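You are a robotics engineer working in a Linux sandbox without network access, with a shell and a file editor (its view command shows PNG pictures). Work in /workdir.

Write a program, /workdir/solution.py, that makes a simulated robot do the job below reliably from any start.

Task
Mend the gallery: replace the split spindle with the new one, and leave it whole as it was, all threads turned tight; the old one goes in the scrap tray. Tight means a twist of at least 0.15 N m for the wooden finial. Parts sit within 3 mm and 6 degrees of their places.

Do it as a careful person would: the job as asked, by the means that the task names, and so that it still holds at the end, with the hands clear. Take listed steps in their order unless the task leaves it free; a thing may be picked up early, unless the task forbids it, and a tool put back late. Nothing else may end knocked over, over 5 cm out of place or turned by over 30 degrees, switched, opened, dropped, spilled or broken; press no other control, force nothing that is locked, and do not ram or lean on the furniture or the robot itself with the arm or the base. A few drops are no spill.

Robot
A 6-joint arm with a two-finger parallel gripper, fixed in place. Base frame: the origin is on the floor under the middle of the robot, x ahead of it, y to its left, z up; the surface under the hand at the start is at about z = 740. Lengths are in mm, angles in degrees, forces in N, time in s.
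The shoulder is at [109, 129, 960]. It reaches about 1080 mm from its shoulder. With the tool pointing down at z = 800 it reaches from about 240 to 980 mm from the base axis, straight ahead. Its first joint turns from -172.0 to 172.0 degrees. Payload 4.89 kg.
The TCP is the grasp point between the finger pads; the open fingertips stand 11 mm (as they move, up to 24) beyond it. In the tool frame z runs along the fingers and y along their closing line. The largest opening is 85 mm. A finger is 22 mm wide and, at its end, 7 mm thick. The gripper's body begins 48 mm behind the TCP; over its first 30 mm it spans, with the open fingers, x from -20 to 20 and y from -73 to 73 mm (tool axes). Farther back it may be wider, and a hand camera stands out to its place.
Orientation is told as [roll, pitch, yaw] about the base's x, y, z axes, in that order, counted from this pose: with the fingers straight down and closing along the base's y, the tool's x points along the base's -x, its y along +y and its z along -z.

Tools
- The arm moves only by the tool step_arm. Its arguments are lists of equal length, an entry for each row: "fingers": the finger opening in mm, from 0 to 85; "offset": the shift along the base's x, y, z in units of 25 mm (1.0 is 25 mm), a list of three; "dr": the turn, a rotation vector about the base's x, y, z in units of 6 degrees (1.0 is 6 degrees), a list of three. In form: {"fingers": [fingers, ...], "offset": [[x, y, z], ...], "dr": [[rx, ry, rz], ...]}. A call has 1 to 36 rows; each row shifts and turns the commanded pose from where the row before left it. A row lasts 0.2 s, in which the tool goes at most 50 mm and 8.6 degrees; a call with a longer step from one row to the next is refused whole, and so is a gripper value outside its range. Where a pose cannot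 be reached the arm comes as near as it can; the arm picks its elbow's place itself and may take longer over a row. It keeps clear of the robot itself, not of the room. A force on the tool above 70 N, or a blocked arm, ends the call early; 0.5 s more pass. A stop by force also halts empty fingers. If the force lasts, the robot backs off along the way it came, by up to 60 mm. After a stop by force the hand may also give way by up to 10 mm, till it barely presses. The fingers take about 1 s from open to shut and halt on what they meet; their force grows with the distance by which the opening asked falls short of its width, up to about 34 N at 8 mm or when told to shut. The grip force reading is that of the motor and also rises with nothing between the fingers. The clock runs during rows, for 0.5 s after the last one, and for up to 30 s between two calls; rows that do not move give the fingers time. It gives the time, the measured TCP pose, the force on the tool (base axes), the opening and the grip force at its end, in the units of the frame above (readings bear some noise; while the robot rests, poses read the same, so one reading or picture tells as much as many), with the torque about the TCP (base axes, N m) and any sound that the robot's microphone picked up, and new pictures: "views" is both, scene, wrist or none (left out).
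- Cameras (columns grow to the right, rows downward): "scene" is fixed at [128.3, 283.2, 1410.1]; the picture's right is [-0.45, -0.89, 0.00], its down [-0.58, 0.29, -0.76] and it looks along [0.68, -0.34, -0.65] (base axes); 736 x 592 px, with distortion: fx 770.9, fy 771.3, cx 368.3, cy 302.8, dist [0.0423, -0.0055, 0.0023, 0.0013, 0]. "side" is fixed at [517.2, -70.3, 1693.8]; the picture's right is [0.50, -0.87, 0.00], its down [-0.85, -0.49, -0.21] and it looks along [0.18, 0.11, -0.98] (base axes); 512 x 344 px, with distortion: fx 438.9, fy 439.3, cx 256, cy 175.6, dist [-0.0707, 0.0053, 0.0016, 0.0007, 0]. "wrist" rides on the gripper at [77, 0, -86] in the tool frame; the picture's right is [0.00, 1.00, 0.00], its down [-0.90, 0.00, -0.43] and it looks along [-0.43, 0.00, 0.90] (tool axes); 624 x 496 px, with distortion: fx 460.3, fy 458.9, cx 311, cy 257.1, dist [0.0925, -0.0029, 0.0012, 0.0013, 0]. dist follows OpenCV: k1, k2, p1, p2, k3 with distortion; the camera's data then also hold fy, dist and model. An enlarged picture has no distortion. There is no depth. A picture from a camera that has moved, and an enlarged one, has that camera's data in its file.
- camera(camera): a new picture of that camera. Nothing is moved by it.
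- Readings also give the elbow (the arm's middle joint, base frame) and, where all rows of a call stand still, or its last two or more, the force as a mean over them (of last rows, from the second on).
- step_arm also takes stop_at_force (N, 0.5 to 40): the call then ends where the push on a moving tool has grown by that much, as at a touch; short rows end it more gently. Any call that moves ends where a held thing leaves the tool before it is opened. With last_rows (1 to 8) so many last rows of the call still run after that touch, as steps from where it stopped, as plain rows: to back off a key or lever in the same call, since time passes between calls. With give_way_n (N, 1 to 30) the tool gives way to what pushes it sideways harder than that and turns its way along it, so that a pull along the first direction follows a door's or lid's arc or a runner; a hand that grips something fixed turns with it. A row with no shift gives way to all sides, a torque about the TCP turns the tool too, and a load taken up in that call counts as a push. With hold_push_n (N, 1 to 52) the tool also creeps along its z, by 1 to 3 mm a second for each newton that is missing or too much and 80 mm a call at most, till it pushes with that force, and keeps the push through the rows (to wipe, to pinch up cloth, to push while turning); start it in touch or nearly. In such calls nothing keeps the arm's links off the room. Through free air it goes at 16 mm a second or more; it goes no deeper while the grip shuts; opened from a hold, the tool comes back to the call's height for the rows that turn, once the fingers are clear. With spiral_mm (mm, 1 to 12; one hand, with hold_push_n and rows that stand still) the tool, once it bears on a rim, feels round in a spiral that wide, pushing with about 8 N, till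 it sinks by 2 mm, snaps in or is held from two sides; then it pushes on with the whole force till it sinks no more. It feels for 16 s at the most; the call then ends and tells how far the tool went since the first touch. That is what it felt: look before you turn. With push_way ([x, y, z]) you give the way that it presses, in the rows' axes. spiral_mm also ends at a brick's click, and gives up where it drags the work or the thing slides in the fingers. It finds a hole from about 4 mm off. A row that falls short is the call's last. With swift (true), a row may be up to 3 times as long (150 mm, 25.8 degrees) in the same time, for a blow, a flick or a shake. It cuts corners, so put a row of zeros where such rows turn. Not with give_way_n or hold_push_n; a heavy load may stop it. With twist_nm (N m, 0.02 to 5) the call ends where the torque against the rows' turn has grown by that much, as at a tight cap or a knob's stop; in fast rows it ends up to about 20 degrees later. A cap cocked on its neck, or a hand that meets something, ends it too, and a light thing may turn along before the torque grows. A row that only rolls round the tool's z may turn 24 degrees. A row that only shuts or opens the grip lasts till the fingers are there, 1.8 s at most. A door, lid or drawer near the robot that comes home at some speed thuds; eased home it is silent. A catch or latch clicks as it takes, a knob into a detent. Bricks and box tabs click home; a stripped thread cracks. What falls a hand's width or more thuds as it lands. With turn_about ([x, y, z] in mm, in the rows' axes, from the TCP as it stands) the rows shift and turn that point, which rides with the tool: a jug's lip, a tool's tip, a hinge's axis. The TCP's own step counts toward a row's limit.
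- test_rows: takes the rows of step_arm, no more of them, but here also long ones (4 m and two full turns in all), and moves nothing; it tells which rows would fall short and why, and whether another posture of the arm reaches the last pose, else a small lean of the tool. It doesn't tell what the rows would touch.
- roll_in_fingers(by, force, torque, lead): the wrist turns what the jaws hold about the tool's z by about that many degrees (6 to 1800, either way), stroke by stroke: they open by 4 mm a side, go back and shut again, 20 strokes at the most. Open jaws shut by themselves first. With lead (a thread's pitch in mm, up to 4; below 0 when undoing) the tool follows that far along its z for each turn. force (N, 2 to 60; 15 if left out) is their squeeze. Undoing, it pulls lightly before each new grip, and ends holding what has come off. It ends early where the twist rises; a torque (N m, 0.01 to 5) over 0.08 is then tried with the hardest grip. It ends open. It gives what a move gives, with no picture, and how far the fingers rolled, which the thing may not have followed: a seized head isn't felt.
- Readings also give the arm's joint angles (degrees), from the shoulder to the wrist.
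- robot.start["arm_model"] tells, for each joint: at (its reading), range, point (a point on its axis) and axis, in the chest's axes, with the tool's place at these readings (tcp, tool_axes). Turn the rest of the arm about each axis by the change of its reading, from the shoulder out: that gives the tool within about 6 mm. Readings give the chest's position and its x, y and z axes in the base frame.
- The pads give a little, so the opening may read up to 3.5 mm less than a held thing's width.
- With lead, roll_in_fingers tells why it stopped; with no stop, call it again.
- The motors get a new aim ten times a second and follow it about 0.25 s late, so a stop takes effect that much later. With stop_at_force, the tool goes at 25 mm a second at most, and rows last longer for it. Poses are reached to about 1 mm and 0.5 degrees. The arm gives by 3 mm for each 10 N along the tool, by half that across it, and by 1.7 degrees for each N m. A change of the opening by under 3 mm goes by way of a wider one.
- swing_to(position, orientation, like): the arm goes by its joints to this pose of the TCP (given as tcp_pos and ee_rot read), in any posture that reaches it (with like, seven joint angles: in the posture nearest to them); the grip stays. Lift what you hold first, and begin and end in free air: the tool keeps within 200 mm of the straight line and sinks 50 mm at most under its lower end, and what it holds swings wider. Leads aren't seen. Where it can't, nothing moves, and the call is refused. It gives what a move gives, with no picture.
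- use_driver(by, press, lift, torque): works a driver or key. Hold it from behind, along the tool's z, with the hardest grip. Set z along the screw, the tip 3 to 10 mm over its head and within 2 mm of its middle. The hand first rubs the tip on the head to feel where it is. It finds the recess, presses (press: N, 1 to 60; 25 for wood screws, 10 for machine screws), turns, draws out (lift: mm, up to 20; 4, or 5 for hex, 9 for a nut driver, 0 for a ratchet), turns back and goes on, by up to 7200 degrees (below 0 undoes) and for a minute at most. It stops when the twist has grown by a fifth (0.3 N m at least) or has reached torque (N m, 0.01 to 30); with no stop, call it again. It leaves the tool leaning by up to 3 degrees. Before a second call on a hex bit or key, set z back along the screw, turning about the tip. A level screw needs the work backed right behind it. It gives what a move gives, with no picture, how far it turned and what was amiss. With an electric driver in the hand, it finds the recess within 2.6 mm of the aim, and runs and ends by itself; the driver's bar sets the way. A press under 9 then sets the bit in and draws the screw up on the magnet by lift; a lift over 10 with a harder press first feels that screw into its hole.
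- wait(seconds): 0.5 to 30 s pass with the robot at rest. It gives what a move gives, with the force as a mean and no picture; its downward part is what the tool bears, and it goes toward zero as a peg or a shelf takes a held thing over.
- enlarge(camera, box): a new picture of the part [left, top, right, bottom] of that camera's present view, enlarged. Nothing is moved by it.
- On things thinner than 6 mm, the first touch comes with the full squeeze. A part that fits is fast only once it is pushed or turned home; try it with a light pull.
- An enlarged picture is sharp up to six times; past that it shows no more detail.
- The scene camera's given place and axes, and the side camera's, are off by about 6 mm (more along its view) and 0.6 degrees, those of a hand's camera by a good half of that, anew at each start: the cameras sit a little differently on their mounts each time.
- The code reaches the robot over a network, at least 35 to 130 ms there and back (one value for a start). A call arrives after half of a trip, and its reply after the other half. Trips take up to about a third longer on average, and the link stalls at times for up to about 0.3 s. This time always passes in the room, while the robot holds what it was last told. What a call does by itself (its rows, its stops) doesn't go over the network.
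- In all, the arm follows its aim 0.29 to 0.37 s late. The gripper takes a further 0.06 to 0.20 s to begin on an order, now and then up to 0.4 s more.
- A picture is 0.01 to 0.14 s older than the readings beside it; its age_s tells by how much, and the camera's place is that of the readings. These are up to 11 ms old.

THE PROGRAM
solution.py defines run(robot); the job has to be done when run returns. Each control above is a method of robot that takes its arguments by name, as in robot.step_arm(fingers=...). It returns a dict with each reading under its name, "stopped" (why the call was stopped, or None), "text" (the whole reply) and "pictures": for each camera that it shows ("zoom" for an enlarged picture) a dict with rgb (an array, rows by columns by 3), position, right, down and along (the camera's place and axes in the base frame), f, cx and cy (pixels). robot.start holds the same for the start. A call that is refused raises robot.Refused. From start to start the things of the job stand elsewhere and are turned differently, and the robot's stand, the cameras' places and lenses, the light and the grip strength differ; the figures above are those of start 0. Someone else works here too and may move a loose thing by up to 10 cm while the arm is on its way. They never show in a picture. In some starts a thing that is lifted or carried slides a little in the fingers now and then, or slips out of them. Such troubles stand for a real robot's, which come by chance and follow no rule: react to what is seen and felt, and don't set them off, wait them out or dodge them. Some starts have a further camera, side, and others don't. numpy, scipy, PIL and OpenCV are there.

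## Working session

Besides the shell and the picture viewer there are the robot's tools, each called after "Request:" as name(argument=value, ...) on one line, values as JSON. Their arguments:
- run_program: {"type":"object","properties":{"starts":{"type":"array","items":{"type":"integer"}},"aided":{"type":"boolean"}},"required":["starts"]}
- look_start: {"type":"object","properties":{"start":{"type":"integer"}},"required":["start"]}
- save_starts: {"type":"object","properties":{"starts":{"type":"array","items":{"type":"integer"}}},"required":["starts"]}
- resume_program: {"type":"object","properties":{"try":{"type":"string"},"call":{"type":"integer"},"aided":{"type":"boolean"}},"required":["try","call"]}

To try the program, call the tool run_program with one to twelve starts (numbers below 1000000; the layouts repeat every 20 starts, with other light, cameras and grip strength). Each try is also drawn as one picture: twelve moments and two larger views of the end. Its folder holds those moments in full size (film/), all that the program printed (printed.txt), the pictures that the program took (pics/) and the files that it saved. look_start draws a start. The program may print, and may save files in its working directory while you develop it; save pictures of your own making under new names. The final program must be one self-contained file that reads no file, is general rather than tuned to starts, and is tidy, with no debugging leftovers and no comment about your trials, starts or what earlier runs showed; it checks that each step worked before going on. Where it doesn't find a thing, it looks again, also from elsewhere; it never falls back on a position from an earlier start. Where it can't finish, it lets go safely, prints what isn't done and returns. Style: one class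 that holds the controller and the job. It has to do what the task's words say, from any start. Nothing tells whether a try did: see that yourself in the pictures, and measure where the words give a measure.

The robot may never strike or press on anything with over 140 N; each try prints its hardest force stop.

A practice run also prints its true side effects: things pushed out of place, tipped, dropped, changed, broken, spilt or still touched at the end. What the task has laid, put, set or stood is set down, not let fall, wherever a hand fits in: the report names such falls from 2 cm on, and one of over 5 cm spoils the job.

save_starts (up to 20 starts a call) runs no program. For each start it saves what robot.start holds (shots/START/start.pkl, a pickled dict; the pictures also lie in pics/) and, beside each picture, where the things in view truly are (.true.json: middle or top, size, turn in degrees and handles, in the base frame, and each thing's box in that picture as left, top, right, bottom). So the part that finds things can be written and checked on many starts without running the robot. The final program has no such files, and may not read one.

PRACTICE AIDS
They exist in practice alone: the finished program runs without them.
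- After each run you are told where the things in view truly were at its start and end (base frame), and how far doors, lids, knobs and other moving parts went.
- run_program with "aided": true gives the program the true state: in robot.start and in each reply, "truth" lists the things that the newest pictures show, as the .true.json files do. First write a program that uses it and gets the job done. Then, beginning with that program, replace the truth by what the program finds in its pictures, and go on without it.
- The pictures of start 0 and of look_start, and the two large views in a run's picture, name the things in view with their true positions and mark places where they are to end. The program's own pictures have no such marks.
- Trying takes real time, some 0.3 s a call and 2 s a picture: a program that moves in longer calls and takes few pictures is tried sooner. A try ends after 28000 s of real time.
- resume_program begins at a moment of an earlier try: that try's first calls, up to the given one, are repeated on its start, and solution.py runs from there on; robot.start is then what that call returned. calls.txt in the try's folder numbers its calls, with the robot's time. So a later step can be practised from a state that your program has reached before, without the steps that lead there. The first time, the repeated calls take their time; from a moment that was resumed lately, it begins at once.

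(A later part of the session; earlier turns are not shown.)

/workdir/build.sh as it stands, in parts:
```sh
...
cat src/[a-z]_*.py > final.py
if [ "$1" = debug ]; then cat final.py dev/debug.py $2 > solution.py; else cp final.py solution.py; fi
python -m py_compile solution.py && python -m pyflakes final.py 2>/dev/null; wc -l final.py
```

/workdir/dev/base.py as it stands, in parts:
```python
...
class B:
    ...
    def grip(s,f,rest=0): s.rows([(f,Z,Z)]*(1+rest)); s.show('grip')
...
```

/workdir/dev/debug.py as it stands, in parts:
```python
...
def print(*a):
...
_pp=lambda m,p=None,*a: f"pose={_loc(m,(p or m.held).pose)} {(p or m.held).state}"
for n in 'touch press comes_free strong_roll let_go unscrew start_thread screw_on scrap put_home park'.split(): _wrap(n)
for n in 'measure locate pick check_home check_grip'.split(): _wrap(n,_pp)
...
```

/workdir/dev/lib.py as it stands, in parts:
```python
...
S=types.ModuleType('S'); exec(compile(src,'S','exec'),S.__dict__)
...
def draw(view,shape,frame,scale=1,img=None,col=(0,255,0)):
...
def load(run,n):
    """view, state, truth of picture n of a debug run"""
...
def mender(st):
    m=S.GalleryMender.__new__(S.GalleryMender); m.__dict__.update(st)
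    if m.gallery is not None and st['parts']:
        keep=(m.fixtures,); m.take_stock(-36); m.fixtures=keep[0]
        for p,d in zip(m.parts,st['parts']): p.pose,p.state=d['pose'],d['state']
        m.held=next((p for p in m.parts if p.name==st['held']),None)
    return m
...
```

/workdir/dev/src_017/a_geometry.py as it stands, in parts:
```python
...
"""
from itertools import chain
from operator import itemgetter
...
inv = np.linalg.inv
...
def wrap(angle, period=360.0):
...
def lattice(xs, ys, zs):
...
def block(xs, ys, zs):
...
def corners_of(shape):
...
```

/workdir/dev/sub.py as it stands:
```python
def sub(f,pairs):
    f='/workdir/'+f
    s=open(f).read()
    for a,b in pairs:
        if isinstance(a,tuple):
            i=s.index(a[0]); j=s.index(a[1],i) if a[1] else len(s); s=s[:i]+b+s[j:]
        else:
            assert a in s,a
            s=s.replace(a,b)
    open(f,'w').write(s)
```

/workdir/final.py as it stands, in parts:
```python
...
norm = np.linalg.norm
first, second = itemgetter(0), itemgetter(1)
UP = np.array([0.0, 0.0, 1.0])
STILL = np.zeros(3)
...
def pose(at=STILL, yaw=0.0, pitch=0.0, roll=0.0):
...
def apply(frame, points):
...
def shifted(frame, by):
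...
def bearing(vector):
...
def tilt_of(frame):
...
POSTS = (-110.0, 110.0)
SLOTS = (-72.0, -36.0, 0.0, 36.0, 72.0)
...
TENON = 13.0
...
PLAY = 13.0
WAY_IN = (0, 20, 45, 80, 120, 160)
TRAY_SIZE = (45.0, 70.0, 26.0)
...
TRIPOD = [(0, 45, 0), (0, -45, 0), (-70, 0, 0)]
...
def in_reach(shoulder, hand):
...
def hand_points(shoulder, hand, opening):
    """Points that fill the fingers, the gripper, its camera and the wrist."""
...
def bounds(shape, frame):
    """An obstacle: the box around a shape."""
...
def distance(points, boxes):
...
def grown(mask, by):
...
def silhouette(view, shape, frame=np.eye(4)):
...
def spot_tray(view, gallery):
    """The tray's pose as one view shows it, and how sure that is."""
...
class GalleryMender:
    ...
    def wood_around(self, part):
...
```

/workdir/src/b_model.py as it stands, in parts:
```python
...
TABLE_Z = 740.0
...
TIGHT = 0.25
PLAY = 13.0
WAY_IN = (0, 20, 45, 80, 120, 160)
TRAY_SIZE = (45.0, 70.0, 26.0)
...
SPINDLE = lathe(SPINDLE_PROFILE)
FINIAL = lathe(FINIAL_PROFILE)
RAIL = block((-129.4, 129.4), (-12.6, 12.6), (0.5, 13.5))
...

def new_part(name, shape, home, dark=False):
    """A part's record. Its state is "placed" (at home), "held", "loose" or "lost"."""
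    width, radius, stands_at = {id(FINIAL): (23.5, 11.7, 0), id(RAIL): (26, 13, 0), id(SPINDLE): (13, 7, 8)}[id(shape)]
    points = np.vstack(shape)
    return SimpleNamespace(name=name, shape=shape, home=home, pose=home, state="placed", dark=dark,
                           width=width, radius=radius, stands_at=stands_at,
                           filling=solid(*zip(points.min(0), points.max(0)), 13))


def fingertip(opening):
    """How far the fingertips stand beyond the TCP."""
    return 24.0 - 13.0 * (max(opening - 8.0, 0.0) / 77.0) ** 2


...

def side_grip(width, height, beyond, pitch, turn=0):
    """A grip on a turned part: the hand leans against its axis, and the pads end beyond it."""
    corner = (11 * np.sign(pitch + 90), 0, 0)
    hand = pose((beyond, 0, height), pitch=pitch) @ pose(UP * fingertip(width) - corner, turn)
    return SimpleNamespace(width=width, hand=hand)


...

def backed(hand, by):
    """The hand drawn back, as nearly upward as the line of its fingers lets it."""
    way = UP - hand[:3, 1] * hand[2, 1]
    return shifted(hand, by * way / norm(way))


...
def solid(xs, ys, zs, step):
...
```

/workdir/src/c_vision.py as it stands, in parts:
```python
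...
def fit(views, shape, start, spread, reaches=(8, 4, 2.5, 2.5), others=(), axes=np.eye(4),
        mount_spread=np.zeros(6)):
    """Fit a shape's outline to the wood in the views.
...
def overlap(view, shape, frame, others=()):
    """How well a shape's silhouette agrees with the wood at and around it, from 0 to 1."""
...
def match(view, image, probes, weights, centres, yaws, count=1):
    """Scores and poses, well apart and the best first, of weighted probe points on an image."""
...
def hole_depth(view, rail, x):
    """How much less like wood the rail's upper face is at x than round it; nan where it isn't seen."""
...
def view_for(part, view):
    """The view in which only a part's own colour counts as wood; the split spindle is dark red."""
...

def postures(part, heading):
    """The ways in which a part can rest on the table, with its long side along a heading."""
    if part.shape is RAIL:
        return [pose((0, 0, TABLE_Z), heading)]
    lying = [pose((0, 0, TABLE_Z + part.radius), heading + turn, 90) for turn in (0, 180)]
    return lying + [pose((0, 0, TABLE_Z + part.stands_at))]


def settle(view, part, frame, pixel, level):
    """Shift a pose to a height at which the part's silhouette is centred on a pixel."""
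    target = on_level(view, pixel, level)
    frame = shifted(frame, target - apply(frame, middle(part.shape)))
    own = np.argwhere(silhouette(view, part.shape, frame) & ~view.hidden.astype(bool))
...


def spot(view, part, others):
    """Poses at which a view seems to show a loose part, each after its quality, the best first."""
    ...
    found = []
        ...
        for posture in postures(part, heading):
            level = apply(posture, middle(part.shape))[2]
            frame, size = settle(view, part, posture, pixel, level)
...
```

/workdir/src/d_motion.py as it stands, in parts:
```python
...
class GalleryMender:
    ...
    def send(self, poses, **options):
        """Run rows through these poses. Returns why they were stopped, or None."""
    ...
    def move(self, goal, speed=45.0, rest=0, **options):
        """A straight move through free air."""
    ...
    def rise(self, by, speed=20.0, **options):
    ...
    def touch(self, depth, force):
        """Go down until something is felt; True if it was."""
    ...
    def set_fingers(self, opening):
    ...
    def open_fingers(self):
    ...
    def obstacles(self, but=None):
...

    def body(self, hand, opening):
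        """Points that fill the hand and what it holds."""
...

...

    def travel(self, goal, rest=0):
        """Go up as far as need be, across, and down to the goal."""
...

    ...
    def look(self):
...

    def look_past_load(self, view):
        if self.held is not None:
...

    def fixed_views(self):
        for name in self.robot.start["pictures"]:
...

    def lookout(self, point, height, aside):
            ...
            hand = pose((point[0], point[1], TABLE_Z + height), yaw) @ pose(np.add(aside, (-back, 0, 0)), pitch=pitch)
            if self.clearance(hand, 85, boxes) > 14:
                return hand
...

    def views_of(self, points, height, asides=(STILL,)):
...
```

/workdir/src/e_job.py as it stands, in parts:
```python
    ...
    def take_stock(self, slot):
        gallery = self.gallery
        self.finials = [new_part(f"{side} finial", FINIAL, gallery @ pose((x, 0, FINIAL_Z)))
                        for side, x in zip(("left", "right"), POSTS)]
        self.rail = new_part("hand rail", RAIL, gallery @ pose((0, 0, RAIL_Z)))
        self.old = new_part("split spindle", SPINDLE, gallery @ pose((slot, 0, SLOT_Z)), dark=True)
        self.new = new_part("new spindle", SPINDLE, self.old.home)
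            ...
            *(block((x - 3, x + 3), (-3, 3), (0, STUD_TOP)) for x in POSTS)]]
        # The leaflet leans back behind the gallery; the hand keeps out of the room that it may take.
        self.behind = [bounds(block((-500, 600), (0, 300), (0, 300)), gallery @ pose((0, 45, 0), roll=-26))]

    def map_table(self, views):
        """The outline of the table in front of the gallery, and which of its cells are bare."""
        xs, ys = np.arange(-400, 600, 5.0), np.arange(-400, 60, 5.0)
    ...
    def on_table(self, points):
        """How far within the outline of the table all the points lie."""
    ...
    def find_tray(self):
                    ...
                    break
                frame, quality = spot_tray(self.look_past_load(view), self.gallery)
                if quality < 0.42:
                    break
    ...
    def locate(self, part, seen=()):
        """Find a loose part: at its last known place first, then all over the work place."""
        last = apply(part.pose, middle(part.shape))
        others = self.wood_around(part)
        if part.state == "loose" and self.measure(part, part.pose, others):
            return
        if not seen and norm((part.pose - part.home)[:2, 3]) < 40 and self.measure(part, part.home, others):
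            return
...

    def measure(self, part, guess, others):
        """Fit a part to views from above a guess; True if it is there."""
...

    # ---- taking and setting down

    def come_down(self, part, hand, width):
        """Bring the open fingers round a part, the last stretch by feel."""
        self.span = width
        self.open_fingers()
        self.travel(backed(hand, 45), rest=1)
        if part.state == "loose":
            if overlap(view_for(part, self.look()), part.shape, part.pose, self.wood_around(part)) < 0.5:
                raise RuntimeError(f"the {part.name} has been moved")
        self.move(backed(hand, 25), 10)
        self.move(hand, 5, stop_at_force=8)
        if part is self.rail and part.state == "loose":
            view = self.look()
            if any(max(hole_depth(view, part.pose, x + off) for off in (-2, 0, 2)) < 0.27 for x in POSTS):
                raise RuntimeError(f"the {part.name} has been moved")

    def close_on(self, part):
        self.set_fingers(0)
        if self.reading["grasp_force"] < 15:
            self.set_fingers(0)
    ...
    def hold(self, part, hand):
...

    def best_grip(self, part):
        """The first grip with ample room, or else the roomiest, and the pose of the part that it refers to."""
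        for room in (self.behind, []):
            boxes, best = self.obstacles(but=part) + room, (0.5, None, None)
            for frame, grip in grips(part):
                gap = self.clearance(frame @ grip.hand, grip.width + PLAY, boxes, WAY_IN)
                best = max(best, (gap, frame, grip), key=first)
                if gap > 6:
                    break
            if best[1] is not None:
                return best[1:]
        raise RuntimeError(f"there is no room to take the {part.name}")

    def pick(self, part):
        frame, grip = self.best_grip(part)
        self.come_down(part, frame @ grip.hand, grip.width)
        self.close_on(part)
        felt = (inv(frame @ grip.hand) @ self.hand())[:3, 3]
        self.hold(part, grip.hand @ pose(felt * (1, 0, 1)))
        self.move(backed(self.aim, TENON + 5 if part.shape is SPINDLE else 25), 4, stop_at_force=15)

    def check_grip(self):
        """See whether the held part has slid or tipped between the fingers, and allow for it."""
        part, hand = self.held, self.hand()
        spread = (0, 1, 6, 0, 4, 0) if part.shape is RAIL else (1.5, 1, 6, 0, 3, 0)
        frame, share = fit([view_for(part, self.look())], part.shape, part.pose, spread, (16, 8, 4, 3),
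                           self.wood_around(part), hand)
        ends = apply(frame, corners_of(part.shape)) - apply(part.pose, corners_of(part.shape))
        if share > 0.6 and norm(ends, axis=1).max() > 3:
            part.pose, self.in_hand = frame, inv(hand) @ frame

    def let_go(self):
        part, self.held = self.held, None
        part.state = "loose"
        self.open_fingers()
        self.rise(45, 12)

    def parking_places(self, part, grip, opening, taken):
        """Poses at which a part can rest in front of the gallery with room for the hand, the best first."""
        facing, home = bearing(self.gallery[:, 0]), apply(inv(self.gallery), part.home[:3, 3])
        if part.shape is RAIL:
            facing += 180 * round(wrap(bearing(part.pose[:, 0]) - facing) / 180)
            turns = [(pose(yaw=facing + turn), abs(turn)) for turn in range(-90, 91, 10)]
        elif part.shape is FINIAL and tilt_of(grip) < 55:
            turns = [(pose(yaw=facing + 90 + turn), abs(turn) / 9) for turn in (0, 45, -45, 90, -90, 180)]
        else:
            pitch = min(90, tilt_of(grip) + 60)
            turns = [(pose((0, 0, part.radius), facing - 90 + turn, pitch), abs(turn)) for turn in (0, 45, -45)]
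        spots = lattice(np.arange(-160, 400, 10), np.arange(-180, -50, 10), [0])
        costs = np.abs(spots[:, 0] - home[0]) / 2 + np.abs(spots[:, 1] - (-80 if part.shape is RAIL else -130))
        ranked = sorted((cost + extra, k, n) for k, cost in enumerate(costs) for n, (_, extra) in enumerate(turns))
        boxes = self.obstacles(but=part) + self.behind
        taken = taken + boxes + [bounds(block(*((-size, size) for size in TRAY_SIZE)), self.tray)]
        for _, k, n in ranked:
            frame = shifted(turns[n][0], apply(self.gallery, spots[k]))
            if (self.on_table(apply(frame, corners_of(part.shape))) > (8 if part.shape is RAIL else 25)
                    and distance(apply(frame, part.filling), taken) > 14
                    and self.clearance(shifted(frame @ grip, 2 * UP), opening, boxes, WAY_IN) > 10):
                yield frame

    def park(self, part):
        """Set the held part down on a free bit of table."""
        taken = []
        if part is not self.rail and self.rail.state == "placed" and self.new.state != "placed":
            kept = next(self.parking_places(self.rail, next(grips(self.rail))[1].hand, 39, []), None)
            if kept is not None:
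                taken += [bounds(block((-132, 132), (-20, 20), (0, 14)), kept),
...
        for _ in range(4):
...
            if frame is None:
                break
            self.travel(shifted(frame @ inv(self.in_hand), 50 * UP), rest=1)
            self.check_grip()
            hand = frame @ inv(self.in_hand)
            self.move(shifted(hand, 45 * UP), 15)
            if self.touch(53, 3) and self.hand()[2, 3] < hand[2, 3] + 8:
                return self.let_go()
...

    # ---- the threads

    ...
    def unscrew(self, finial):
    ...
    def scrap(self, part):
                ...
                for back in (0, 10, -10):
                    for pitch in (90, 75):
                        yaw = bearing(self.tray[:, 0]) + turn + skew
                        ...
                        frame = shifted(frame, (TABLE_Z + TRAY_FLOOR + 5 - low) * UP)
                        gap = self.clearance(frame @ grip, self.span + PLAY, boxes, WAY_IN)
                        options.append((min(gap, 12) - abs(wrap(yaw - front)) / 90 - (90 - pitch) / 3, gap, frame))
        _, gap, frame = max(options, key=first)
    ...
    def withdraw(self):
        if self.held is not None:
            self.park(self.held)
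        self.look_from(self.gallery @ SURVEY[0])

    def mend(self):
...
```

```bash
cd /workdir && cat > /tmp/e3.py <<'EOF'
import sys; sys.path.insert(0,'/workdir/dev')
from sub import sub
sub('src/b_model.py',[
(("def new_part(","def fingertip("),'''# width: what the fingers read on it; falls: the pitch and roll in which it may come to rest;
# rests: those in which it is set down, the most useful first.
FINIAL_KIND = dict(shape=FINIAL, width=23.5, falls=((0, 0), (90, 0), (121, 0), (180, 0)), rests=((0, 0), (90, 0)))
SPINDLE_KIND = dict(shape=SPINDLE, width=13.0, falls=((0, 0), (90, 0)), rests=((90, 0), (55, 0)))
RAIL_KIND = dict(shape=RAIL, width=26.0, falls=((0, 0), (0, 90)),
                 rests=((0, 0), (90, 0), (-90, 0), (0, 180), (0, 90), (0, -90)))


def new_part(name, kind, home, dark=False):
    """A part's record. Its state is "placed" (at home), "held", "loose" or "lost"."""
    points = np.vstack(kind["shape"])
    return SimpleNamespace(**kind, name=name, home=home, pose=home, state="placed", dark=dark,
                           middle=middle(kind["shape"]), filling=solid(*zip(points.min(0), points.max(0)), 13))


def resting(part, heading, pitch, roll):
    """A pose in which a part touches the table, its middle over the origin."""
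    frame = pose(STILL, heading, pitch, roll) @ pose(-part.middle)
    return shifted(frame, (TABLE_Z - apply(frame, np.vstack(part.shape))[:, 2].min()) * UP)


def postures(part, heading):
    """The ways in which a part can rest on the table, with its long side along a heading."""
    return [resting(part, heading + turn, pitch, roll) for pitch, roll in part.falls
            for turn in ((0, 180) if pitch % 180 else (0,))]


'''),
(("def side_grip(","def backed("),'''def side_grip(width, height, beyond, pitch, turn=0, axis=np.eye(4)):
    """A grip on a long part: the hand leans against its axis, and the pads end beyond that."""
    corner = (11 * np.sign(pitch + 90), 0, 0)
    hand = pose((beyond, 0, height), pitch=pitch) @ pose(UP * fingertip(width) - corner, turn)
    return SimpleNamespace(width=width, hand=axis @ hand)


def rail_grips(frame):
    """From above if it lies right way up; else leaning, so that it can be turned over by way of its end."""
    def group(rolls, leans, alongs):
        return [(frame, side_grip(14 if roll % 180 else 26, along, 6.3, lean - 90,
                                  axis=pose((0, 0, 7), turn, 0, roll) @ pose(pitch=90)))
                for roll in rolls for lean in leans for along in alongs for turn in (0, 180)]

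    others, alongs = (180, 90, -90), (-35, 0, -60, 35, 60, -90, 90)
    return [group([0], [0], alongs[:5]), group([0], [45], [0]), group([0], (0, 15, -15, 30, -30), alongs),
            group(others, [45], [0]), group(others, (0, 20, -20), alongs)]


def turned_grips(part, frame):
    """Along its axis if it stands; else leaning, so that it can be stood up; else anyhow."""
    finial, upright = part.shape is FINIAL, tilt_of(frame) < 12
    height, beyond = (20, 9.7) if finial else (74, 5)
    spins = sorted(range(-165, 181, 15), key=abs)
    if upright:
        frames = [pose(frame[:3, 3], bearing(part.home[:, 0]) + 90 + spin) for spin in spins]
        groups = [[SimpleNamespace(width=part.width, hand=pose((0, 0, 29 if finial else 87)))],
                  [side_grip(part.width, height, 11, -45)]]
    else:
        frames = [pose(frame[:3, 3], bearing(frame[:, 2]), tilt_of(frame)) @ pose(yaw=spin) for spin in spins]
        groups = [[side_grip(part.width, height, beyond, pitch) for pitch in (-35, -45)],
                  [side_grip(part.width, height, beyond, -90, turn) for turn in (0, 180)]]
    yield from ([(spun, grip) for spun in (frames if upright else frames[:1]) for grip in group]
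                for group in (groups[::-1] if part.dark else groups))
    others = [side_grip(part.width, at, min(beyond, 7), pitch, turn) for pitch in (-90, -65, -115, -40, -140)
              for at in ((height,) if finial else (height, 32, 15)) for turn in (0, 180)]
    others += [side_grip(41, 20.5, 5, -90, turn) for turn in (90, -90) if finial]
    yield [(spun, grip) for spun in frames for grip in others]


def grips(part, frame):
    """Groups of ways to take a part at a pose, the most useful first: that pose, spun to suit, and a grip."""
    for group in rail_grips(frame) if part.shape is RAIL else turned_grips(part, frame):
        ways = [(spun, grip) for spun, grip in group if tilt_of(spun @ grip.hand) < MOST_LEAN]
        if ways:
            yield ways


'''),
('PLAY = 13.0\n','PLAY, MOST_LEAN = 13.0, 61.0\n'),
])
sub('src/c_vision.py',[
(('def postures(','def settle('),''),
('apply(frame, middle(part.shape))','apply(frame, part.middle)'),
('apply(posture, middle(part.shape))','apply(posture, part.middle)'),
])
sub('src/e_job.py',[
('finial", FINIAL,','finial", FINIAL_KIND,'),('rail", RAIL,','rail", RAIL_KIND,'),('spindle", SPINDLE,','spindle", SPINDLE_KIND,'),
('middle(part.shape)','part.middle'),
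])
EOF
python /tmp/e3.py; cat > dev/t_meas.py <<'EOF'
import sys,re; sys.path.insert(0,'/workdir/dev')
from lib import *
def events(pat):
    for d in sorted(glob.glob(f'/workdir/runs/{pat}_start*')):
        run=os.path.basename(d)
        for l in open(d+'/log.txt'):
            mm=re.match(r'LANDED (.*) calls (\d+)-(\d+) truth (.*) found (.*)',l)
            if mm: yield run,mm[1],int(mm[2]),int(mm[3]),mm[4],mm[5]
def views(run,a,b):
    ns=[n for n in sorted(int(f[-7:-4]) for f in glob.glob(f'/workdir/runs/{run}/v*.pkl')) if a<n<=b]
    return [load(run,n) for n in ns]
def true_of(m,name,V):
    out={}
    for v,st,tr in V:
        for t in tr or []:
            if 'centre' in t and 'tilt' in t and (('finial' in t['name'])==('finial' in name)) and (('rail' in t['name'])==('rail' in name)) and (('split' in t['name'])==('split' in name)) and ('spindle' in t['name'])==('spindle' in name):
                out[tuple(np.round(np.array(t['centre'])/10))]=t
    return list(out.values())
if __name__=='__main__':
  for run,name,a,b,tr,fo in events('018'):
    if 'finial' not in name and 'rail' not in name: continue
    V=views(run,a,b)[-3:]; m=mender(V[-1][1]); p=[q for q in m.parts if q.name==name][0]
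    c=S.apply(m.gallery,[float(x) for x in re.search(r'\[(.*)\]',fo)[1].split()])
    t=min(true_of(m,name,V),key=lambda t:S.norm(np.array(t['centre'])-c))
    vs=[S.view_for(p,v[0]) for v in V]; oth=m.wood_around(p)
    g=S.spot(vs[2],p,oth)+S.spot(vs[0],p,oth); g=min(g,key=lambda g:S.norm(S.apply(g[1],p.middle)-c))[1] if g else p.home
    g=S.fit(vs,p.shape,g,(8,)*6,(14,8,4,2.5),oth)[0]
    if 'rail' in name:
        print(run[-3:],'rail',t['tilt'],np.nanmedian([[S.hole_depth(v,g,x) for x in (-110,)+S.SLOTS+(110,)] for v in vs],0)); continue
    s=f"{run[-3:]} tilt{t['tilt']:4} |"
    for po in S.postures(p,S.bearing(g[:,2])):
        st=S.shifted(po,S.apply(g,p.middle)*(1,1,0))
        f,sh=S.fit(vs,p.shape,st,(8,)*6,(14,8,4,2.5),oth); cov=np.median([S.overlap(v,p.shape,f,oth) for v in vs])
        s+=f" {S.tilt_of(f):3.0f}:{sh:.2f},{cov:.2f},z{S.apply(f,np.vstack(p.shape))[:,2].min()-740:3.0f}|"
    if t['tilt']>0 or run[-1] in '47': print(s)
EOF
python dev/t_meas.py 2>&1 | grep -v -i warn
```

```text
  print(run[-3:],'rail',t['tilt'],np.nanmedian([[S.hole_depth(v,g,x) for x in (-110,)+S.SLOTS+(110,)] for v in vs],0)); continue
200 tilt 180 |   2:0.94,0.87,z 13|  92:0.31,0.53,z  7|  81:0.47,0.64,z  4| 127:0.67,0.66,z 22| 117:0.49,0.66,z  5| 179:1.00,0.88,z -0|
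201 tilt 121 |   5:0.66,0.66,z -7|  87:0.78,0.83,z  2|  83:0.50,0.64,z  1| 121:0.96,0.87,z  1| 126:0.47,0.56,z  1| 164:0.68,0.69,z -6|
201 tilt  90 |  10:0.69,0.73,z -7|  90:0.98,0.89,z  4|  87:0.55,0.71,z  4|  97:0.96,0.88,z  4| 118:0.45,0.65,z  5| 177:0.56,0.60,z -3|
201 rail 7 [ 0.54 -0.08 -0.06 -0.05 -0.02 -0.01  0.62]
201 rail 172 [0.65 0.65 0.65 0.67 0.66 0.65 0.79]
202 tilt  90 |   7:0.60,0.64,z -8|  91:1.00,0.88,z -0|  87:0.52,0.65,z  0| 117:0.80,0.83,z -1| 123:0.53,0.60,z -1| 158:0.72,0.76,z -8|
202 rail 173 [0.63 0.62 0.58 0.5  0.49 0.47 0.44]
202 rail 7 [ 1.16 -0.08 -0.02  0.01 -0.   -0.01   nan]
202 tilt  90 |  13:0.73,0.77,z -8|  92:1.00,0.85,z  1|  87:0.63,0.74,z  1|  95:0.99,0.84,z  1| 120:0.62,0.74,z -0| 172:0.53,0.66,z -6|
204 tilt   0 |   0:1.00,0.87,z  1|  85:0.33,0.56,z  7|  93:0.33,0.56,z  5| 128:0.53,0.58,z  8| 127:0.38,0.59,z -3| 178:0.87,0.86,z-11|
204 tilt   0 |   1:0.99,0.87,z  0|  99:0.34,0.56,z  9|  91:0.29,0.55,z  1| 128:0.47,0.54,z  3| 136:0.39,0.59,z -5| 178:0.87,0.86,z-12|
204 rail 0 [ 0.06 -0.01  0.    0.    0.01 -0.01  0.  ]
204 rail 0 [ 0.04  0.01 -0.01 -0.01 -0.01 -0.   -0.01]
204 tilt   0 |   1:0.99,0.85,z  0|  92:0.38,0.58,z -1|  97:0.30,0.57,z  6| 129:0.39,0.58,z -7| 125:0.49,0.56,z  6| 178:0.83,0.82,z-11|
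205 tilt  90 |   7:0.56,0.66,z-10|  90:0.95,0.89,z  1|  82:0.54,0.69,z -1|  97:0.95,0.89,z  1| 115:0.46,0.63,z -1| 156:0.58,0.74,z -5|
205 tilt 124 |  13:0.73,0.70,z-10| 111:0.84,0.85,z  2|  88:0.42,0.60,z  3| 123:1.00,0.88,z  0| 119:0.44,0.60,z  4| 165:0.67,0.66,z -8|
205 rail 0 [ 0.58 -0.04 -0.03 -0.04 -0.    0.    0.5 ]
205 rail 0 [ 0.62 -0.05 -0.04 -0.04 -0.   -0.02  0.53]
205 tilt  90 |  12:0.68,0.68,z-10|  89:1.00,0.88,z  2|  94:0.55,0.68,z  1| 114:0.80,0.84,z  1| 117:0.53,0.63,z  0| 156:0.66,0.76,z -5|
207 tilt   0 |   0:1.00,0.86,z  1|  88:0.28,0.59,z -2|  99:0.40,0.60,z  9| 125:0.39,0.59,z  8| 146:0.69,0.70,z  6| 179:0.87,0.84,z-12|
207 tilt   0 |   1:0.99,0.83,z -0|  99:0.34,0.52,z 10|  80:0.42,0.57,z -4| 145:0.67,0.58,z  6| 133:0.37,0.61,z -9| 179:0.88,0.83,z-13|
207 rail 0 [ 0.57 -0.05 -0.05 -0.03 -0.    0.01  0.43]
207 rail 0 [ 0.61 -0.07 -0.05 -0.04 -0.01  0.01  0.5 ]
207 tilt   0 |   0:1.00,0.86,z  1|  99:0.34,0.55,z 10|  93:0.35,0.56,z  1| 128:0.49,0.56,z  2| 128:0.33,0.60,z -7| 178:0.89,0.85,z-12|
207 tilt   0 |   0:1.00,0.84,z  1|  93:0.37,0.58,z  3| 100:0.36,0.56,z  7| 133:0.36,0.60,z -9| 125:0.54,0.59,z  5| 178:0.84,0.82,z-11|
213 tilt 118 |   4:0.64,0.65,z -5|  90:0.80,0.82,z  3|  88:0.45,0.62,z  4| 118:0.99,0.87,z  2| 129:0.50,0.56,z  1| 175:0.62,0.62,z -3|
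213 rail 0 [ 0.62 -0.03 -0.02 -0.02  0.   -0.    0.51]
213 rail 0 [ 0.03  0.01 -0.02  0.   -0.    0.    0.01]
214 tilt   0 |   1:1.00,0.87,z  0| 104:0.49,0.62,z  9|  77:0.43,0.63,z -7| 129:0.71,0.66,z  8| 123:0.40,0.61,z  8| 178:0.92,0.87,z-12|
214 tilt   0 |   0:1.00,0.82,z  1|  92:0.35,0.55,z  4| 100:0.38,0.56,z  4| 120:0.37,0.56,z  2| 120:0.42,0.55,z  4| 178:0.88,0.82,z-12|
214 rail 0 [ 0.02 -0.02 -0.01  0.   -0.01  0.01  0.02]
214 rail 0 [ 0.64 -0.06 -0.05 -0.    0.01 -0.01  0.53]
214 tilt   0 |   1:1.00,0.83,z -0|  90:0.27,0.58,z  3| 102:0.42,0.59,z  8| 146:0.49,0.64,z-17| 125:0.55,0.62,z  6| 178:0.89,0.83,z-12|
214 tilt   0 |   1:1.00,0.82,z  0|  86:0.38,0.54,z  3|  92:0.35,0.56,z  5| 146:0.68,0.57,z  6| 158:0.50,0.64,z -4| 179:0.89,0.82,z-13|
```

```bash
cd /workdir && cat > /tmp/e4.py <<'EOF'
import sys; sys.path.insert(0,'/workdir/dev')
from sub import sub
sub('src/d_motion.py',[
(('    def body(','    def travel('),'''    def body(self, hand, opening, laden=True):
        """Points that fill the hand and what it holds."""
        points = hand_points(self.shoulder, hand, opening)
        if self.held is None or not laden:
            return points
        return np.vstack([points, apply(hand @ self.in_hand, self.held.filling)])

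    def clearance(self, hand, opening, boxes, backs=WAY_IN, laden=True):
        """How far the hand stays from the obstacles on its way in to a pose; 0 if it can't go there."""
        if tilt_of(hand) > MOST_LEAN or not in_reach(self.shoulder, hand):
            return 0.0
        gap = 999.0 * (hand_points(self.shoulder, hand, opening)[:, 2].min() > TABLE_Z - 1)
        for back in backs:
            if gap > 0:
                gap = min(gap, distance(self.body(backed(hand, back), opening, laden), boxes))
        return gap

    def leaflet(self, foot=45):
        """The room that the leaflet may take: it leans back from somewhere behind the gallery."""
        return [bounds(block((-500, 600), (0, 300), (0, 300)), self.gallery @ pose((0, foot, 0), roll=-26))]

'''),
('self.behind','self.leaflet()'),
('self.fixtures, self.leaflet() = [], [], [], [], []','self.fixtures = [], [], [], []'),
('self.clearance(hand, 85, boxes) > 14','self.clearance(hand, 85, boxes, backs=[0]) > 14'),
(('    def look_past_load(','    def fixed_views('),''),
])
sub('src/e_job.py',[
(('        # The leaflet leans back','\n    def map_table'),''),
('self.behind','self.leaflet()'),
('''                frame, quality = spot_tray(self.look_past_load(view), self.gallery)
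''','''                if self.held is not None:
                    view.hidden |= grown(silhouette(view, self.held.shape, self.held.pose), 8)
                frame, quality = spot_tray(view, self.gallery)
'''),
(('    def measure(','    # ---- taking and'),'''    def judge(self, part, views, start, others):
        """How well a part fits the views when it starts from a pose and has to rest on something, and where."""
        frame, share = fit(views, part.shape, start, (8, 8, 8, 8, 8, 8), (14, 8, 4, 2.5), others)
        cover = np.median([overlap(view, part.shape, frame, others) for view in views])
        lowest = apply(frame, np.vstack(part.shape))[:, 2].min() - TABLE_Z
        borne = lowest < 6 or distance(apply(frame, part.filling), self.obstacles(but=part)) < 8
        return min(share, cover + 0.2) * (borne and lowest > -6), frame

    def measure(self, part, guess, others):
        """Fit a part to views from above a guess; True if it is there."""
        views = [view_for(part, view) for view in self.views_of([apply(guess, part.middle)], 200, TRIPOD)]
        if len(views) < 2:
            return False
        starts = [guess] + [frame for view in views[1:] for _, frame in spot(view, part, others)[:1]]
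        quality, frame = best = max((self.judge(part, views, start, others) for start in starts), key=first)
        if quality < 0.97:
            heading = bearing(frame[:, 0 if part.shape is RAIL else 2])
            starts = [shifted(posture, apply(frame, part.middle) * (1, 1, 0)) for posture in postures(part, heading)]
            quality, frame = max(best, *(self.judge(part, views, start, others) for start in starts), key=first)
        if quality < 0.72:
            return False
        if tilt_of(frame) < 5:
            frame = fit(views, part.shape, pose(frame[:3, 3], bearing(frame[:, 0])), (3, 3, 2, 0, 0, 2),
                        (3, 2.5), others)[0]
        if part.shape is RAIL:
            faces = [frame @ pose(part.middle, roll=roll) @ pose(-part.middle) for roll in (0, 180)]
            faces.sort(key=tilt_of)
            frame = faces[sum(hole_depth(view, faces[0], x) > 0.3 for view in views for x in SLOTS) > 5]
        part.pose, part.state = frame, "loose"
        return True

'''),
('''        if part.state == "loose" and self.measure(part, part.pose, others):
            return
''','''        on_end = part.shape is RAIL and abs(part.pose[2, 0]) > 0.9
        if part.state == "loose" and (on_end or self.measure(part, part.pose, others)):
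            return
'''),
(('    def come_down(','    def close_on('),'''    def come_down(self, part, hand, width):
        """Bring the open fingers round a part, the last stretch by feel, and see that it is still there."""
        self.span = width
        self.open_fingers()
        self.travel(backed(hand, 45), rest=1)
        loose = part.state == "loose"
        there = not loose or overlap(view_for(part, self.look()), part.shape, part.pose, self.wood_around(part)) > 0.5
        if there:
            self.move(backed(hand, 25), 10)
            self.move(hand, 5, stop_at_force=8)
        if there and part.shape is RAIL and tilt_of(part.pose) < 12 and part.pose[2, 3] < TABLE_Z + 50:
            view = self.look()
            there = not any(max(hole_depth(view, part.pose, x + off) for off in (-2, 0, 2)) < 0.27 for x in POSTS)
        if not there:
            part.state = "lost"
            raise RuntimeError(f"the {part.name} has been moved")

'''),
(('    def best_grip(','    def check_grip('),'''    def best_grip(self, part):
        """The most useful way to take a part that has room; None if there is none."""
        behind = apply(inv(self.gallery) @ part.pose, part.middle)[1] > 0
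        for foot in (45, 70, 100, 140) if behind else (45,):
            boxes = self.obstacles(but=part) + self.leaflet(foot)
            for ways in grips(part, part.pose):
                best = (2.0, None)
                for frame, grip in ways:
                    best = max(best, (self.clearance(frame @ grip.hand, grip.width + PLAY, boxes), (frame, grip)),
                               key=first)
                    if best[0] > 6:
                        break
                if best[1] is not None:
                    return best[1]
        return None

    def pick(self, part, frame, grip):
        self.come_down(part, frame @ grip.hand, grip.width)
        self.close_on(part)
        felt = (inv(frame @ grip.hand) @ self.hand())[:3, 3]
        self.hold(part, grip.hand @ pose(felt * (1, 0, 1)))
        self.move(backed(self.aim, TENON + 5 if part.shape is SPINDLE else 25), 4, stop_at_force=15)

    def draw_out(self, part):
        """Draw a part out of a tight place with the tip of the shut fingers, from behind it or from on top."""
        boxes, options = self.obstacles(but=part) + self.leaflet(70), []
        points, centre = apply(part.pose, np.vstack(part.shape)), apply(part.pose, part.middle)
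        filling = apply(part.pose, part.filling)
        for heading in bearing(self.gallery[:, 0]) + np.arange(0, 360, 15):
            ahead = pose(centre, heading)
            local = apply(inv(ahead), filling)
            rear, _, top = np.abs(local[np.abs(local[:, 1]) < 12]).max(0)
            gain = min(2 * distance(filling + 15 * ahead[:3, 0], boxes), distance(filling + 30 * ahead[:3, 0], boxes))
            if gain < 3 or self.on_table(points[::9] + 60 * ahead[:3, 0]) < 0:
                continue
            for edge, merit in (((-rear - 2, 0, top - 2), 30), ((7, 0, top + 1), 0)):
                for lean in (0, 12, 25, 40):
                    for turn, half in ((0, 11), (180, 11), (90, 7), (-90, 7)):
                        hand = ahead @ pose(edge, pitch=lean) @ pose((-half, 0, fingertip(0)), turn)
                        gap = min(self.clearance(shifted(hand, by * ahead[:3, 0]), 0, boxes) for by in (0, 30))
                        if gap > 1:
                            options.append((min(gain, 30) + min(gap, 6) + merit - lean / 6, hand, ahead[:3, 0], top))
        if not options:
            raise RuntimeError(f"there is no room to take the {part.name}")
        _, hand, way, top = max(options, key=first)
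        self.set_fingers(0)
        self.travel(shifted(hand, 25 * UP))
        self.touch(23 + top, 2)
        self.send(self.way(self.aim, shifted(self.aim, 30 * way), 3), stop_at_force=12)
        self.rise(40, 8)

'''),
(('    def parking_places(','    # ---- the threads'),'''    def parking_places(self, part, grip, opening, taken):
        """Poses at which a part can rest in front of the gallery and be taken again, the best first."""
        facing, home = bearing(self.gallery[:, 0]), apply(inv(self.gallery), part.home[:3, 3])
        rest = next((rest for rest in part.rests if tilt_of(resting(part, 0, *rest) @ grip) < MOST_LEAN - 3), (0, 0))
        if part.shape is RAIL:
            facing += 180 * round(wrap(bearing(part.pose[:, 0]) - facing) / 180)
            turns = [(turn, abs(turn) / (4 if rest[0] else 1)) for turn in range(-180, 180, 10)]
        else:
            turns = [((-90 if rest[0] else 90) + turn, abs(turn) / 9) for turn in range(-180, 180, 45)]
        spots = lattice(np.arange(-160, 400, 10), np.arange(-180, -50, 10), [0])
        costs = np.abs(spots[:, 0] - home[0]) / 2 + np.abs(spots[:, 1] - (-80 if part.shape is RAIL else -130))
        ranked = sorted((cost + extra, k, turn) for k, cost in enumerate(costs) for turn, extra in turns)
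        frames = {turn: resting(part, facing + turn, *rest) for turn, _ in turns}
        corners, boxes = corners_of(part.shape), self.obstacles(but=part) + self.leaflet()
        taken = taken + boxes + [bounds(block(*((-size, size) for size in TRAY_SIZE)), self.tray)]
        for _, k, turn in ranked:
            frame = shifted(frames[turn], apply(self.gallery, spots[k]) * (1, 1, 0))
            if (self.on_table(apply(frame, corners)) > (8 if part.shape is RAIL else 25)
                    and distance(apply(frame, part.filling), taken) > 14
                    and self.clearance(shifted(frame @ grip, 2 * UP), opening, boxes) > 10
                    and any(self.clearance(spun @ again.hand, opening, boxes, laden=False) > 8
                            for spun, again in next(grips(part, frame))[:4])):
                yield frame

    def park(self, part):
        """Set the held part down on a free bit of table."""
        taken = []
        if part is not self.rail and self.rail.state == "placed" and self.new.state != "placed":
            grip = next(grips(self.rail, self.rail.pose))[0][1]
            for kept in islice(self.parking_places(self.rail, grip.hand, grip.width + PLAY, []), 1):
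                taken += [bounds(block((-132, 132), (-20, 20), (0, 14)), kept),
                          bounds(block((-70, 0), (-50, 50), (0, 14)), kept)]
        for _ in range(4):
            frame = next(self.parking_places(part, inv(self.in_hand), self.span + PLAY, taken), None)
            if frame is None:
                break
            self.travel(shifted(frame @ inv(self.in_hand), 40 * UP), rest=1)
            self.check_grip()
            hand = frame @ inv(self.in_hand)
            self.move(shifted(hand, 35 * UP), 15)
            if self.touch(55, 3) and self.hand()[2, 3] < hand[2, 3] + 16:
                return self.let_go()
            self.rise(hand[2, 3] + 50 - self.aim[2, 3])
            taken.append(bounds(part.shape, frame))
        raise RuntimeError(f"there is no place to set the {part.name} down")

    def held_well(self, part):
        """Whether the present grip lets a part go where it belongs."""
        grip = inv(self.in_hand)
        if part.shape is FINIAL:
            return tilt_of(grip) < 3 and norm(grip[:2, 3]) < 1.5
        if part.shape is RAIL:
            return tilt_of(grip) < 8 and abs(grip[0, 3]) < 70
        return 35 < tilt_of(grip) < 145 if part.dark else tilt_of(grip) < 55 and grip[2, 3] > 70

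    def fetch(self, part):
        """Get a part into the hand; if need be, set it down and take it anew till it is held well."""
        if part.state == "placed" and part.shape is FINIAL:
            return self.unscrew(part)
        for _ in range(7):
            if part.state != "held":
                if part.state != "placed":
                    self.locate(part)
                way = self.best_grip(part)
                if way is None:
                    self.draw_out(part)
                    continue
                self.pick(part, *way)
                self.check_grip()
            if self.held_well(part):
                return None
            self.park(part)
        raise RuntimeError(f"the {part.name} can't be taken the right way")

'''),
('self.span + PLAY, boxes, WAY_IN)','self.span + PLAY, boxes)'),
('for pitch in (90, 75):','for pitch in (90, 75, 105):'),
('(90 - pitch) / 3','abs(90 - pitch) / 3'),
])
sub('src/a_geometry.py',[('import chain','import chain, islice')])
sub('dev/debug.py',[("for n in 'touch press","for n in 'draw_out touch press")])
sub('dev/lib.py',[("m.__dict__.update(st)","m.__dict__.update(st); m.span=st.get('span',0)")])
EOF
python /tmp/e4.py; ./build.sh; cat > dev/t_plan.py <<'EOF'
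import sys,re; sys.path.insert(0,'/workdir/dev')
from lib import *
from t_meas import events,views,true_of
import warnings; warnings.simplefilter('ignore')
def plan(m,p):
    s=''
    for k in range(7):
        t=time.time(); w=m.best_grip(p)
        if w is None:
            rec=[]; m.set_fingers=lambda o:0; m.travel=lambda h:rec.append(h); m.touch=lambda *a:0; m.rise=lambda *a:0; m.send=lambda *a,**k:0
            m.way=lambda a,b,c:rec.append((b-a)[:3,3])
            try: m.draw_out(p)
            except RuntimeError: s+=' NO DRAW'; break
            s+=f" draw(t{S.tilt_of(rec[0]):.0f} way{(rec[1]@m.gallery[:3,:3])[:2].round(0)} {time.time()-t:.0f}s)"; p.pose=S.shifted(p.pose,rec[1]*0.8); continue
        f,g=w; m.hold(p,g.hand); m.span=g.width; p.pose=f; s+=f" grip(t{S.tilt_of(f@g.hand):.0f} rel{S.tilt_of(g.hand):.0f} w{g.width:.0f})"
        if m.held_well(p): s+=' OK'; break
        fr=next(m.parking_places(p,g.hand,g.width+13,[]),None)
        if fr is None: s+=' NO PARK'; break
        p.pose=fr; p.state='loose'; m.held=None; s+=f" park({S.apply(S.inv(m.gallery)@fr,p.middle)[:2].round(0)} t{S.tilt_of(fr):.0f} {time.time()-t:.0f}s)"
    return s.replace('. ',' ').replace('.]',']')
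if __name__=='__main__':
  for run,name,a,b,tr,fo in events(sys.argv[1]):
    V=views(run,a,b)[-3:]; m=mender(V[-1][1]); p=[q for q in m.parts if q.name==name][0]
    c=S.apply(m.gallery,[float(x) for x in re.search(r'\[(.*)\]',fo)[1].split()])
    t=min(true_of(m,name,V),key=lambda t:S.norm(np.array(t['centre'])-c))
    vs=[S.view_for(p,v[0]) for v in V]; oth=m.wood_around(p)
    g=S.spot(vs[2],p,oth)+S.spot(vs[0],p,oth); g=min(g,key=lambda g:S.norm(S.apply(g[1],p.middle)-c))[1] if g else p.home
    if S.norm(c-S.apply(p.home,p.middle))<5: g=p.home
    m.views_of=lambda *a:[v[0] for v in V]
    ok=m.measure(p,g,oth); e=S.norm(S.apply(p.pose,p.middle)-t['centre'])
    s=plan(m,p) if ok else 'NOT FOUND'
    if e>2.5 or s.count('grip')!=1 or 'draw' in s or 'OK' not in s or abs(t['tilt']-S.tilt_of(p.pose))>5 and t['tilt']>0: print(run[-3:],name,t['tilt'],f"e{e:.1f}",s)
EOF
time python dev/t_plan.py 018
```

```text
1404 final.py
200 left finial 180 e0.6  grip(t40 rel140 w24) park([  -0 -130] t90 3s) grip(t45 rel45 w24) park([ -80 -130] t0 0s) grip(t0 rel0 w24) OK
201 left finial 121 e0.8  grip(t6 rel115 w24) park([ -80 -130] t90 0s) grip(t55 rel35 w24) park([ -80 -130] t0 0s) grip(t0 rel0 w24) OK
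201 right finial 90 e0.5  grip(t0 rel90 w24) park([  40 -130] t90 0s) grip(t55 rel35 w24) park([  40 -130] t0 0s) grip(t0 rel0 w24) OKTraceback (most recent call last):
  File "/workdir/dev/t_plan.py", line 30, in <module>
    ok=m.measure(p,g,oth); e=S.norm(S.apply(p.pose,p.middle)-t['centre'])
  File "S", line 1015, in measure
TypeError: list indices must be integers or slices, not numpy.bool

real	0m10.395s
user	0m10.518s
sys	0m0.116s
```

```bash
cd /workdir && python - <<'EOF'
import sys; sys.path.insert(0,'/workdir/dev')
from sub import sub
sub('src/e_job.py',[(('            faces = [frame @','        part.pose, part.state = frame, "loose"'),
'''            face_up, face_down = sorted((frame, frame @ pose((0, 0, 14), roll=180)), key=tilt_of)
            sockets = sum(hole_depth(view, face_up, x) > 0.3 for view in views for x in SLOTS)
            frame = face_down if sockets > 5 else face_up
''')])
EOF
time python dev/t_plan.py 018
```

```text
200 left finial 180 e0.6  grip(t40 rel140 w24) park([  -0 -130] t90 3s) grip(t45 rel45 w24) park([ -80 -130] t0 0s) grip(t0 rel0 w24) OK
201 left finial 121 e0.8  grip(t6 rel115 w24) park([ -80 -130] t90 0s) grip(t55 rel35 w24) park([ -80 -130] t0 0s) grip(t0 rel0 w24) OK
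201 right finial 90 e0.5  grip(t0 rel90 w24) park([  40 -130] t90 0s) grip(t55 rel35 w24) park([  40 -130] t0 0s) grip(t0 rel0 w24) OK
201 split spindle 91 e0.7  draw(t40 way[ -8 -29] 2s) grip(t0 rel90 w13) OK
201 new spindle 110 e0.9  grip(t19 rel90 w13) park([ -30 -130] t90 0s) grip(t55 rel35 w13) OK
201 hand rail 172 e1.5  grip(t9 rel0 w26) OK
202 right finial 90 e0.9  grip(t56 rel35 w24) park([ 110 -130] t0 0s) grip(t0 rel0 w24) OK
202 hand rail 173 e0.4  grip(t52 rel135 w26) park([ -0 -80] t90 0s) grip(t45 rel45 w26) park([160 -80] t0 1s) grip(t0 rel0 w26) OK
202 split spindle 91 e1.0  NO DRAW
202 left finial 90 e1.1  grip(t2 rel90 w24) park([  10 -130] t90 0s) grip(t55 rel35 w24) park([  10 -130] t0 0s) grip(t0 rel0 w24) OK
205 left finial 90 e0.8  grip(t7 rel90 w41) park([ -80 -130] t90 0s) grip(t55 rel35 w24) park([ -80 -130] t0 0s) grip(t0 rel0 w24) OK
205 right finial 124 e0.1  grip(t34 rel90 w24) park([ 110 -130] t90 0s) grip(t55 rel35 w24) park([ 110 -130] t0 0s) grip(t0 rel0 w24) OK
205 split spindle 91 e0.5  NO DRAW
205 new spindle 91 e1.1  grip(t48 rel140 w13) NO PARK
205 left finial 90 e1.4  grip(t54 rel35 w24) park([ -90 -130] t0 0s) grip(t0 rel0 w24) OK
207 split spindle 71 e0.3  grip(t35 rel35 w13) park([ 330 -120] t90 1s) grip(t0 rel90 w13) OK
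213 right finial 118 e1.8  grip(t28 rel90 w24) park([ 110 -130] t90 0s) grip(t55 rel35 w24) park([ 110 -130] t0 0s) grip(t0 rel0 w24) OK
214 split spindle 91 e1.4  draw(t12 way[-26  15] 1s) draw(t0 way[-30   0] 3s) draw(t0 way[-30   0] 3s) draw(t0 way[-30   0] 3s) draw(t0 way[-30   0] 3s) draw(t0 way[30 -0] 2s) draw(t0 way[-30   0] 3s)
214 hand rail 0 e1.3  grip(t30 rel30 w26) park([   0 -180] t0 1s) grip(t0 rel0 w26) OK
real	1m42.158s
user	1m42.989s
sys	0m0.428s
```

```bash
cd /workdir && python - <<'EOF'
import sys; sys.path.insert(0,'/workdir/dev')
from sub import sub
sub('src/e_job.py',[(('            sockets = sum(','        part.pose, part.state = frame, "loose"'),
'''            depths = np.array([hole_depth(view, face_up, x) for view in views for x in SLOTS])
            frame = face_down if np.sum(depths > 0.3) > np.sum(depths < 0.3) else face_up
'''),
('''    def held_well(self''','''    def make_room(self, part):
        """Set aside a loose neighbour that hems a part in, or else draw the part out."""
        points = apply(part.pose, part.filling)
        for other in self.parts:
            if other is not part and other.state == "loose" and distance(points, [bounds(other.shape, other.pose)]) < 45:
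                self.locate(other)
                way = self.best_grip(other)
                if way is not None:
                    self.pick(other, *way)
                    room = block((-50, 50), (-50, 50), (0, 100))
                    return self.park(other, [bounds(room, pose(np.append(points.mean(0)[:2], TABLE_Z)))])
        return self.draw_out(part)

    def held_well(self'''),
('''                    self.draw_out(part)
                    continue''','''                    self.make_room(part)
                    continue'''),
('''    def park(self, part):
        """Set the held part down on a free bit of table."""
        taken = []
''','''    def park(self, part, keep_free=()):
        """Set the held part down on a free bit of table."""
        taken = list(keep_free)
'''),
(('        for _, k, turn in ranked:','    def park('),'''        makeshifts = []
        for _, k, turn in ranked:
            frame = shifted(frames[turn], apply(self.gallery, spots[k]) * (1, 1, 0))
            if (self.on_table(apply(frame, corners)) > (8 if part.shape is RAIL else 25)
                    and distance(apply(frame, part.filling), taken) > 14
                    and self.clearance(shifted(frame @ grip, 2 * UP), opening, boxes) > 10):
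                if any(self.clearance(spun @ again.hand, opening, boxes, laden=False) > 8
                       for spun, again in next(grips(part, frame))[:4]):
                    return frame
                makeshifts.append(frame)
        return next(iter(makeshifts), None)

'''),
('''    def parking_places(self, part, grip, opening, taken):
        """Poses at which a part can rest in front of the gallery and be taken again, the best first."""''',
'''    def parking_place(self, part, grip, opening, taken):
        """The best pose at which a part can rest in front of the gallery and be taken again, or None."""'''),
('''            for kept in islice(self.parking_places(self.rail, grip.hand, grip.width + PLAY, []), 1):
''','''            kept = self.parking_place(self.rail, grip.hand, grip.width + PLAY, [])
            if kept is not None:
'''),
('next(self.parking_places(part, inv(self.in_hand), self.span + PLAY, taken), None)','self.parking_place(part, inv(self.in_hand), self.span + PLAY, taken)'),
('''        for _ in range(7):
            if part.state != "held":''','''        for _ in range(8):
            if part.state != "held":
                if self.held is not None:
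                    self.park(self.held)'''),
])
sub('src/a_geometry.py',[('import chain, islice','import chain')])
sub('dev/t_plan.py',[("next(m.parking_places(p,g.hand,g.width+13,[]),None)","m.parking_place(p,g.hand,g.width+13,[])"),
("            rec=[]; m.set","""            near=[o for o in m.parts if o is not p and o.state=='loose' and S.distance(S.apply(p.pose,p.filling),[S.bounds(o.shape,o.pose)])<45 and m.best_grip(o)]
            if near:
                o=near[0]; f,g=m.best_grip(o); m.hold(o,g.hand)
                fr=m.parking_place(o,g.hand,g.width+13,[S.bounds(S.block((-50,50),(-50,50),(0,100)),S.pose(np.append(S.apply(p.pose,p.middle)[:2],740)))]); m.held=None
                if fr is None: s+=' NO ASIDE'; break
                o.pose=fr; o.state='loose'; s+=f' aside({o.name} {loc(m,fr)})'; continue
            rec=[]; m.set"""),
("    V=views(run,a,b)[-3:]","    if len(sys.argv)>2 and not re.search(sys.argv[2],run+name): continue\n    V=views(run,a,b)[-3:]")])
EOF
time python dev/t_plan.py 018 '201hand|(202|205|214)(split|new)'
```

```text
201 hand rail 172 e1.5  grip(t38 rel135 w26) park([  0 -80] t90 0s) grip(t45 rel45 w26) park([  10 -120] t0 0s) grip(t0 rel0 w26) OK
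202 split spindle 91 e1.0  aside(hand rail [220  -80   -0.8] y-0.0 t0.0) NO DRAW
205 split spindle 91 e0.5  aside(hand rail [   0  -180    -0.7] y-0.0 t0.0) draw(t12 way[  0 -30] 6s) grip(t1 rel90 w13) OK
205 new spindle 91 e1.1  grip(t48 rel140 w13) NO PARK
real	0m23.336s
user	0m23.570s
sys	0m0.136s
```

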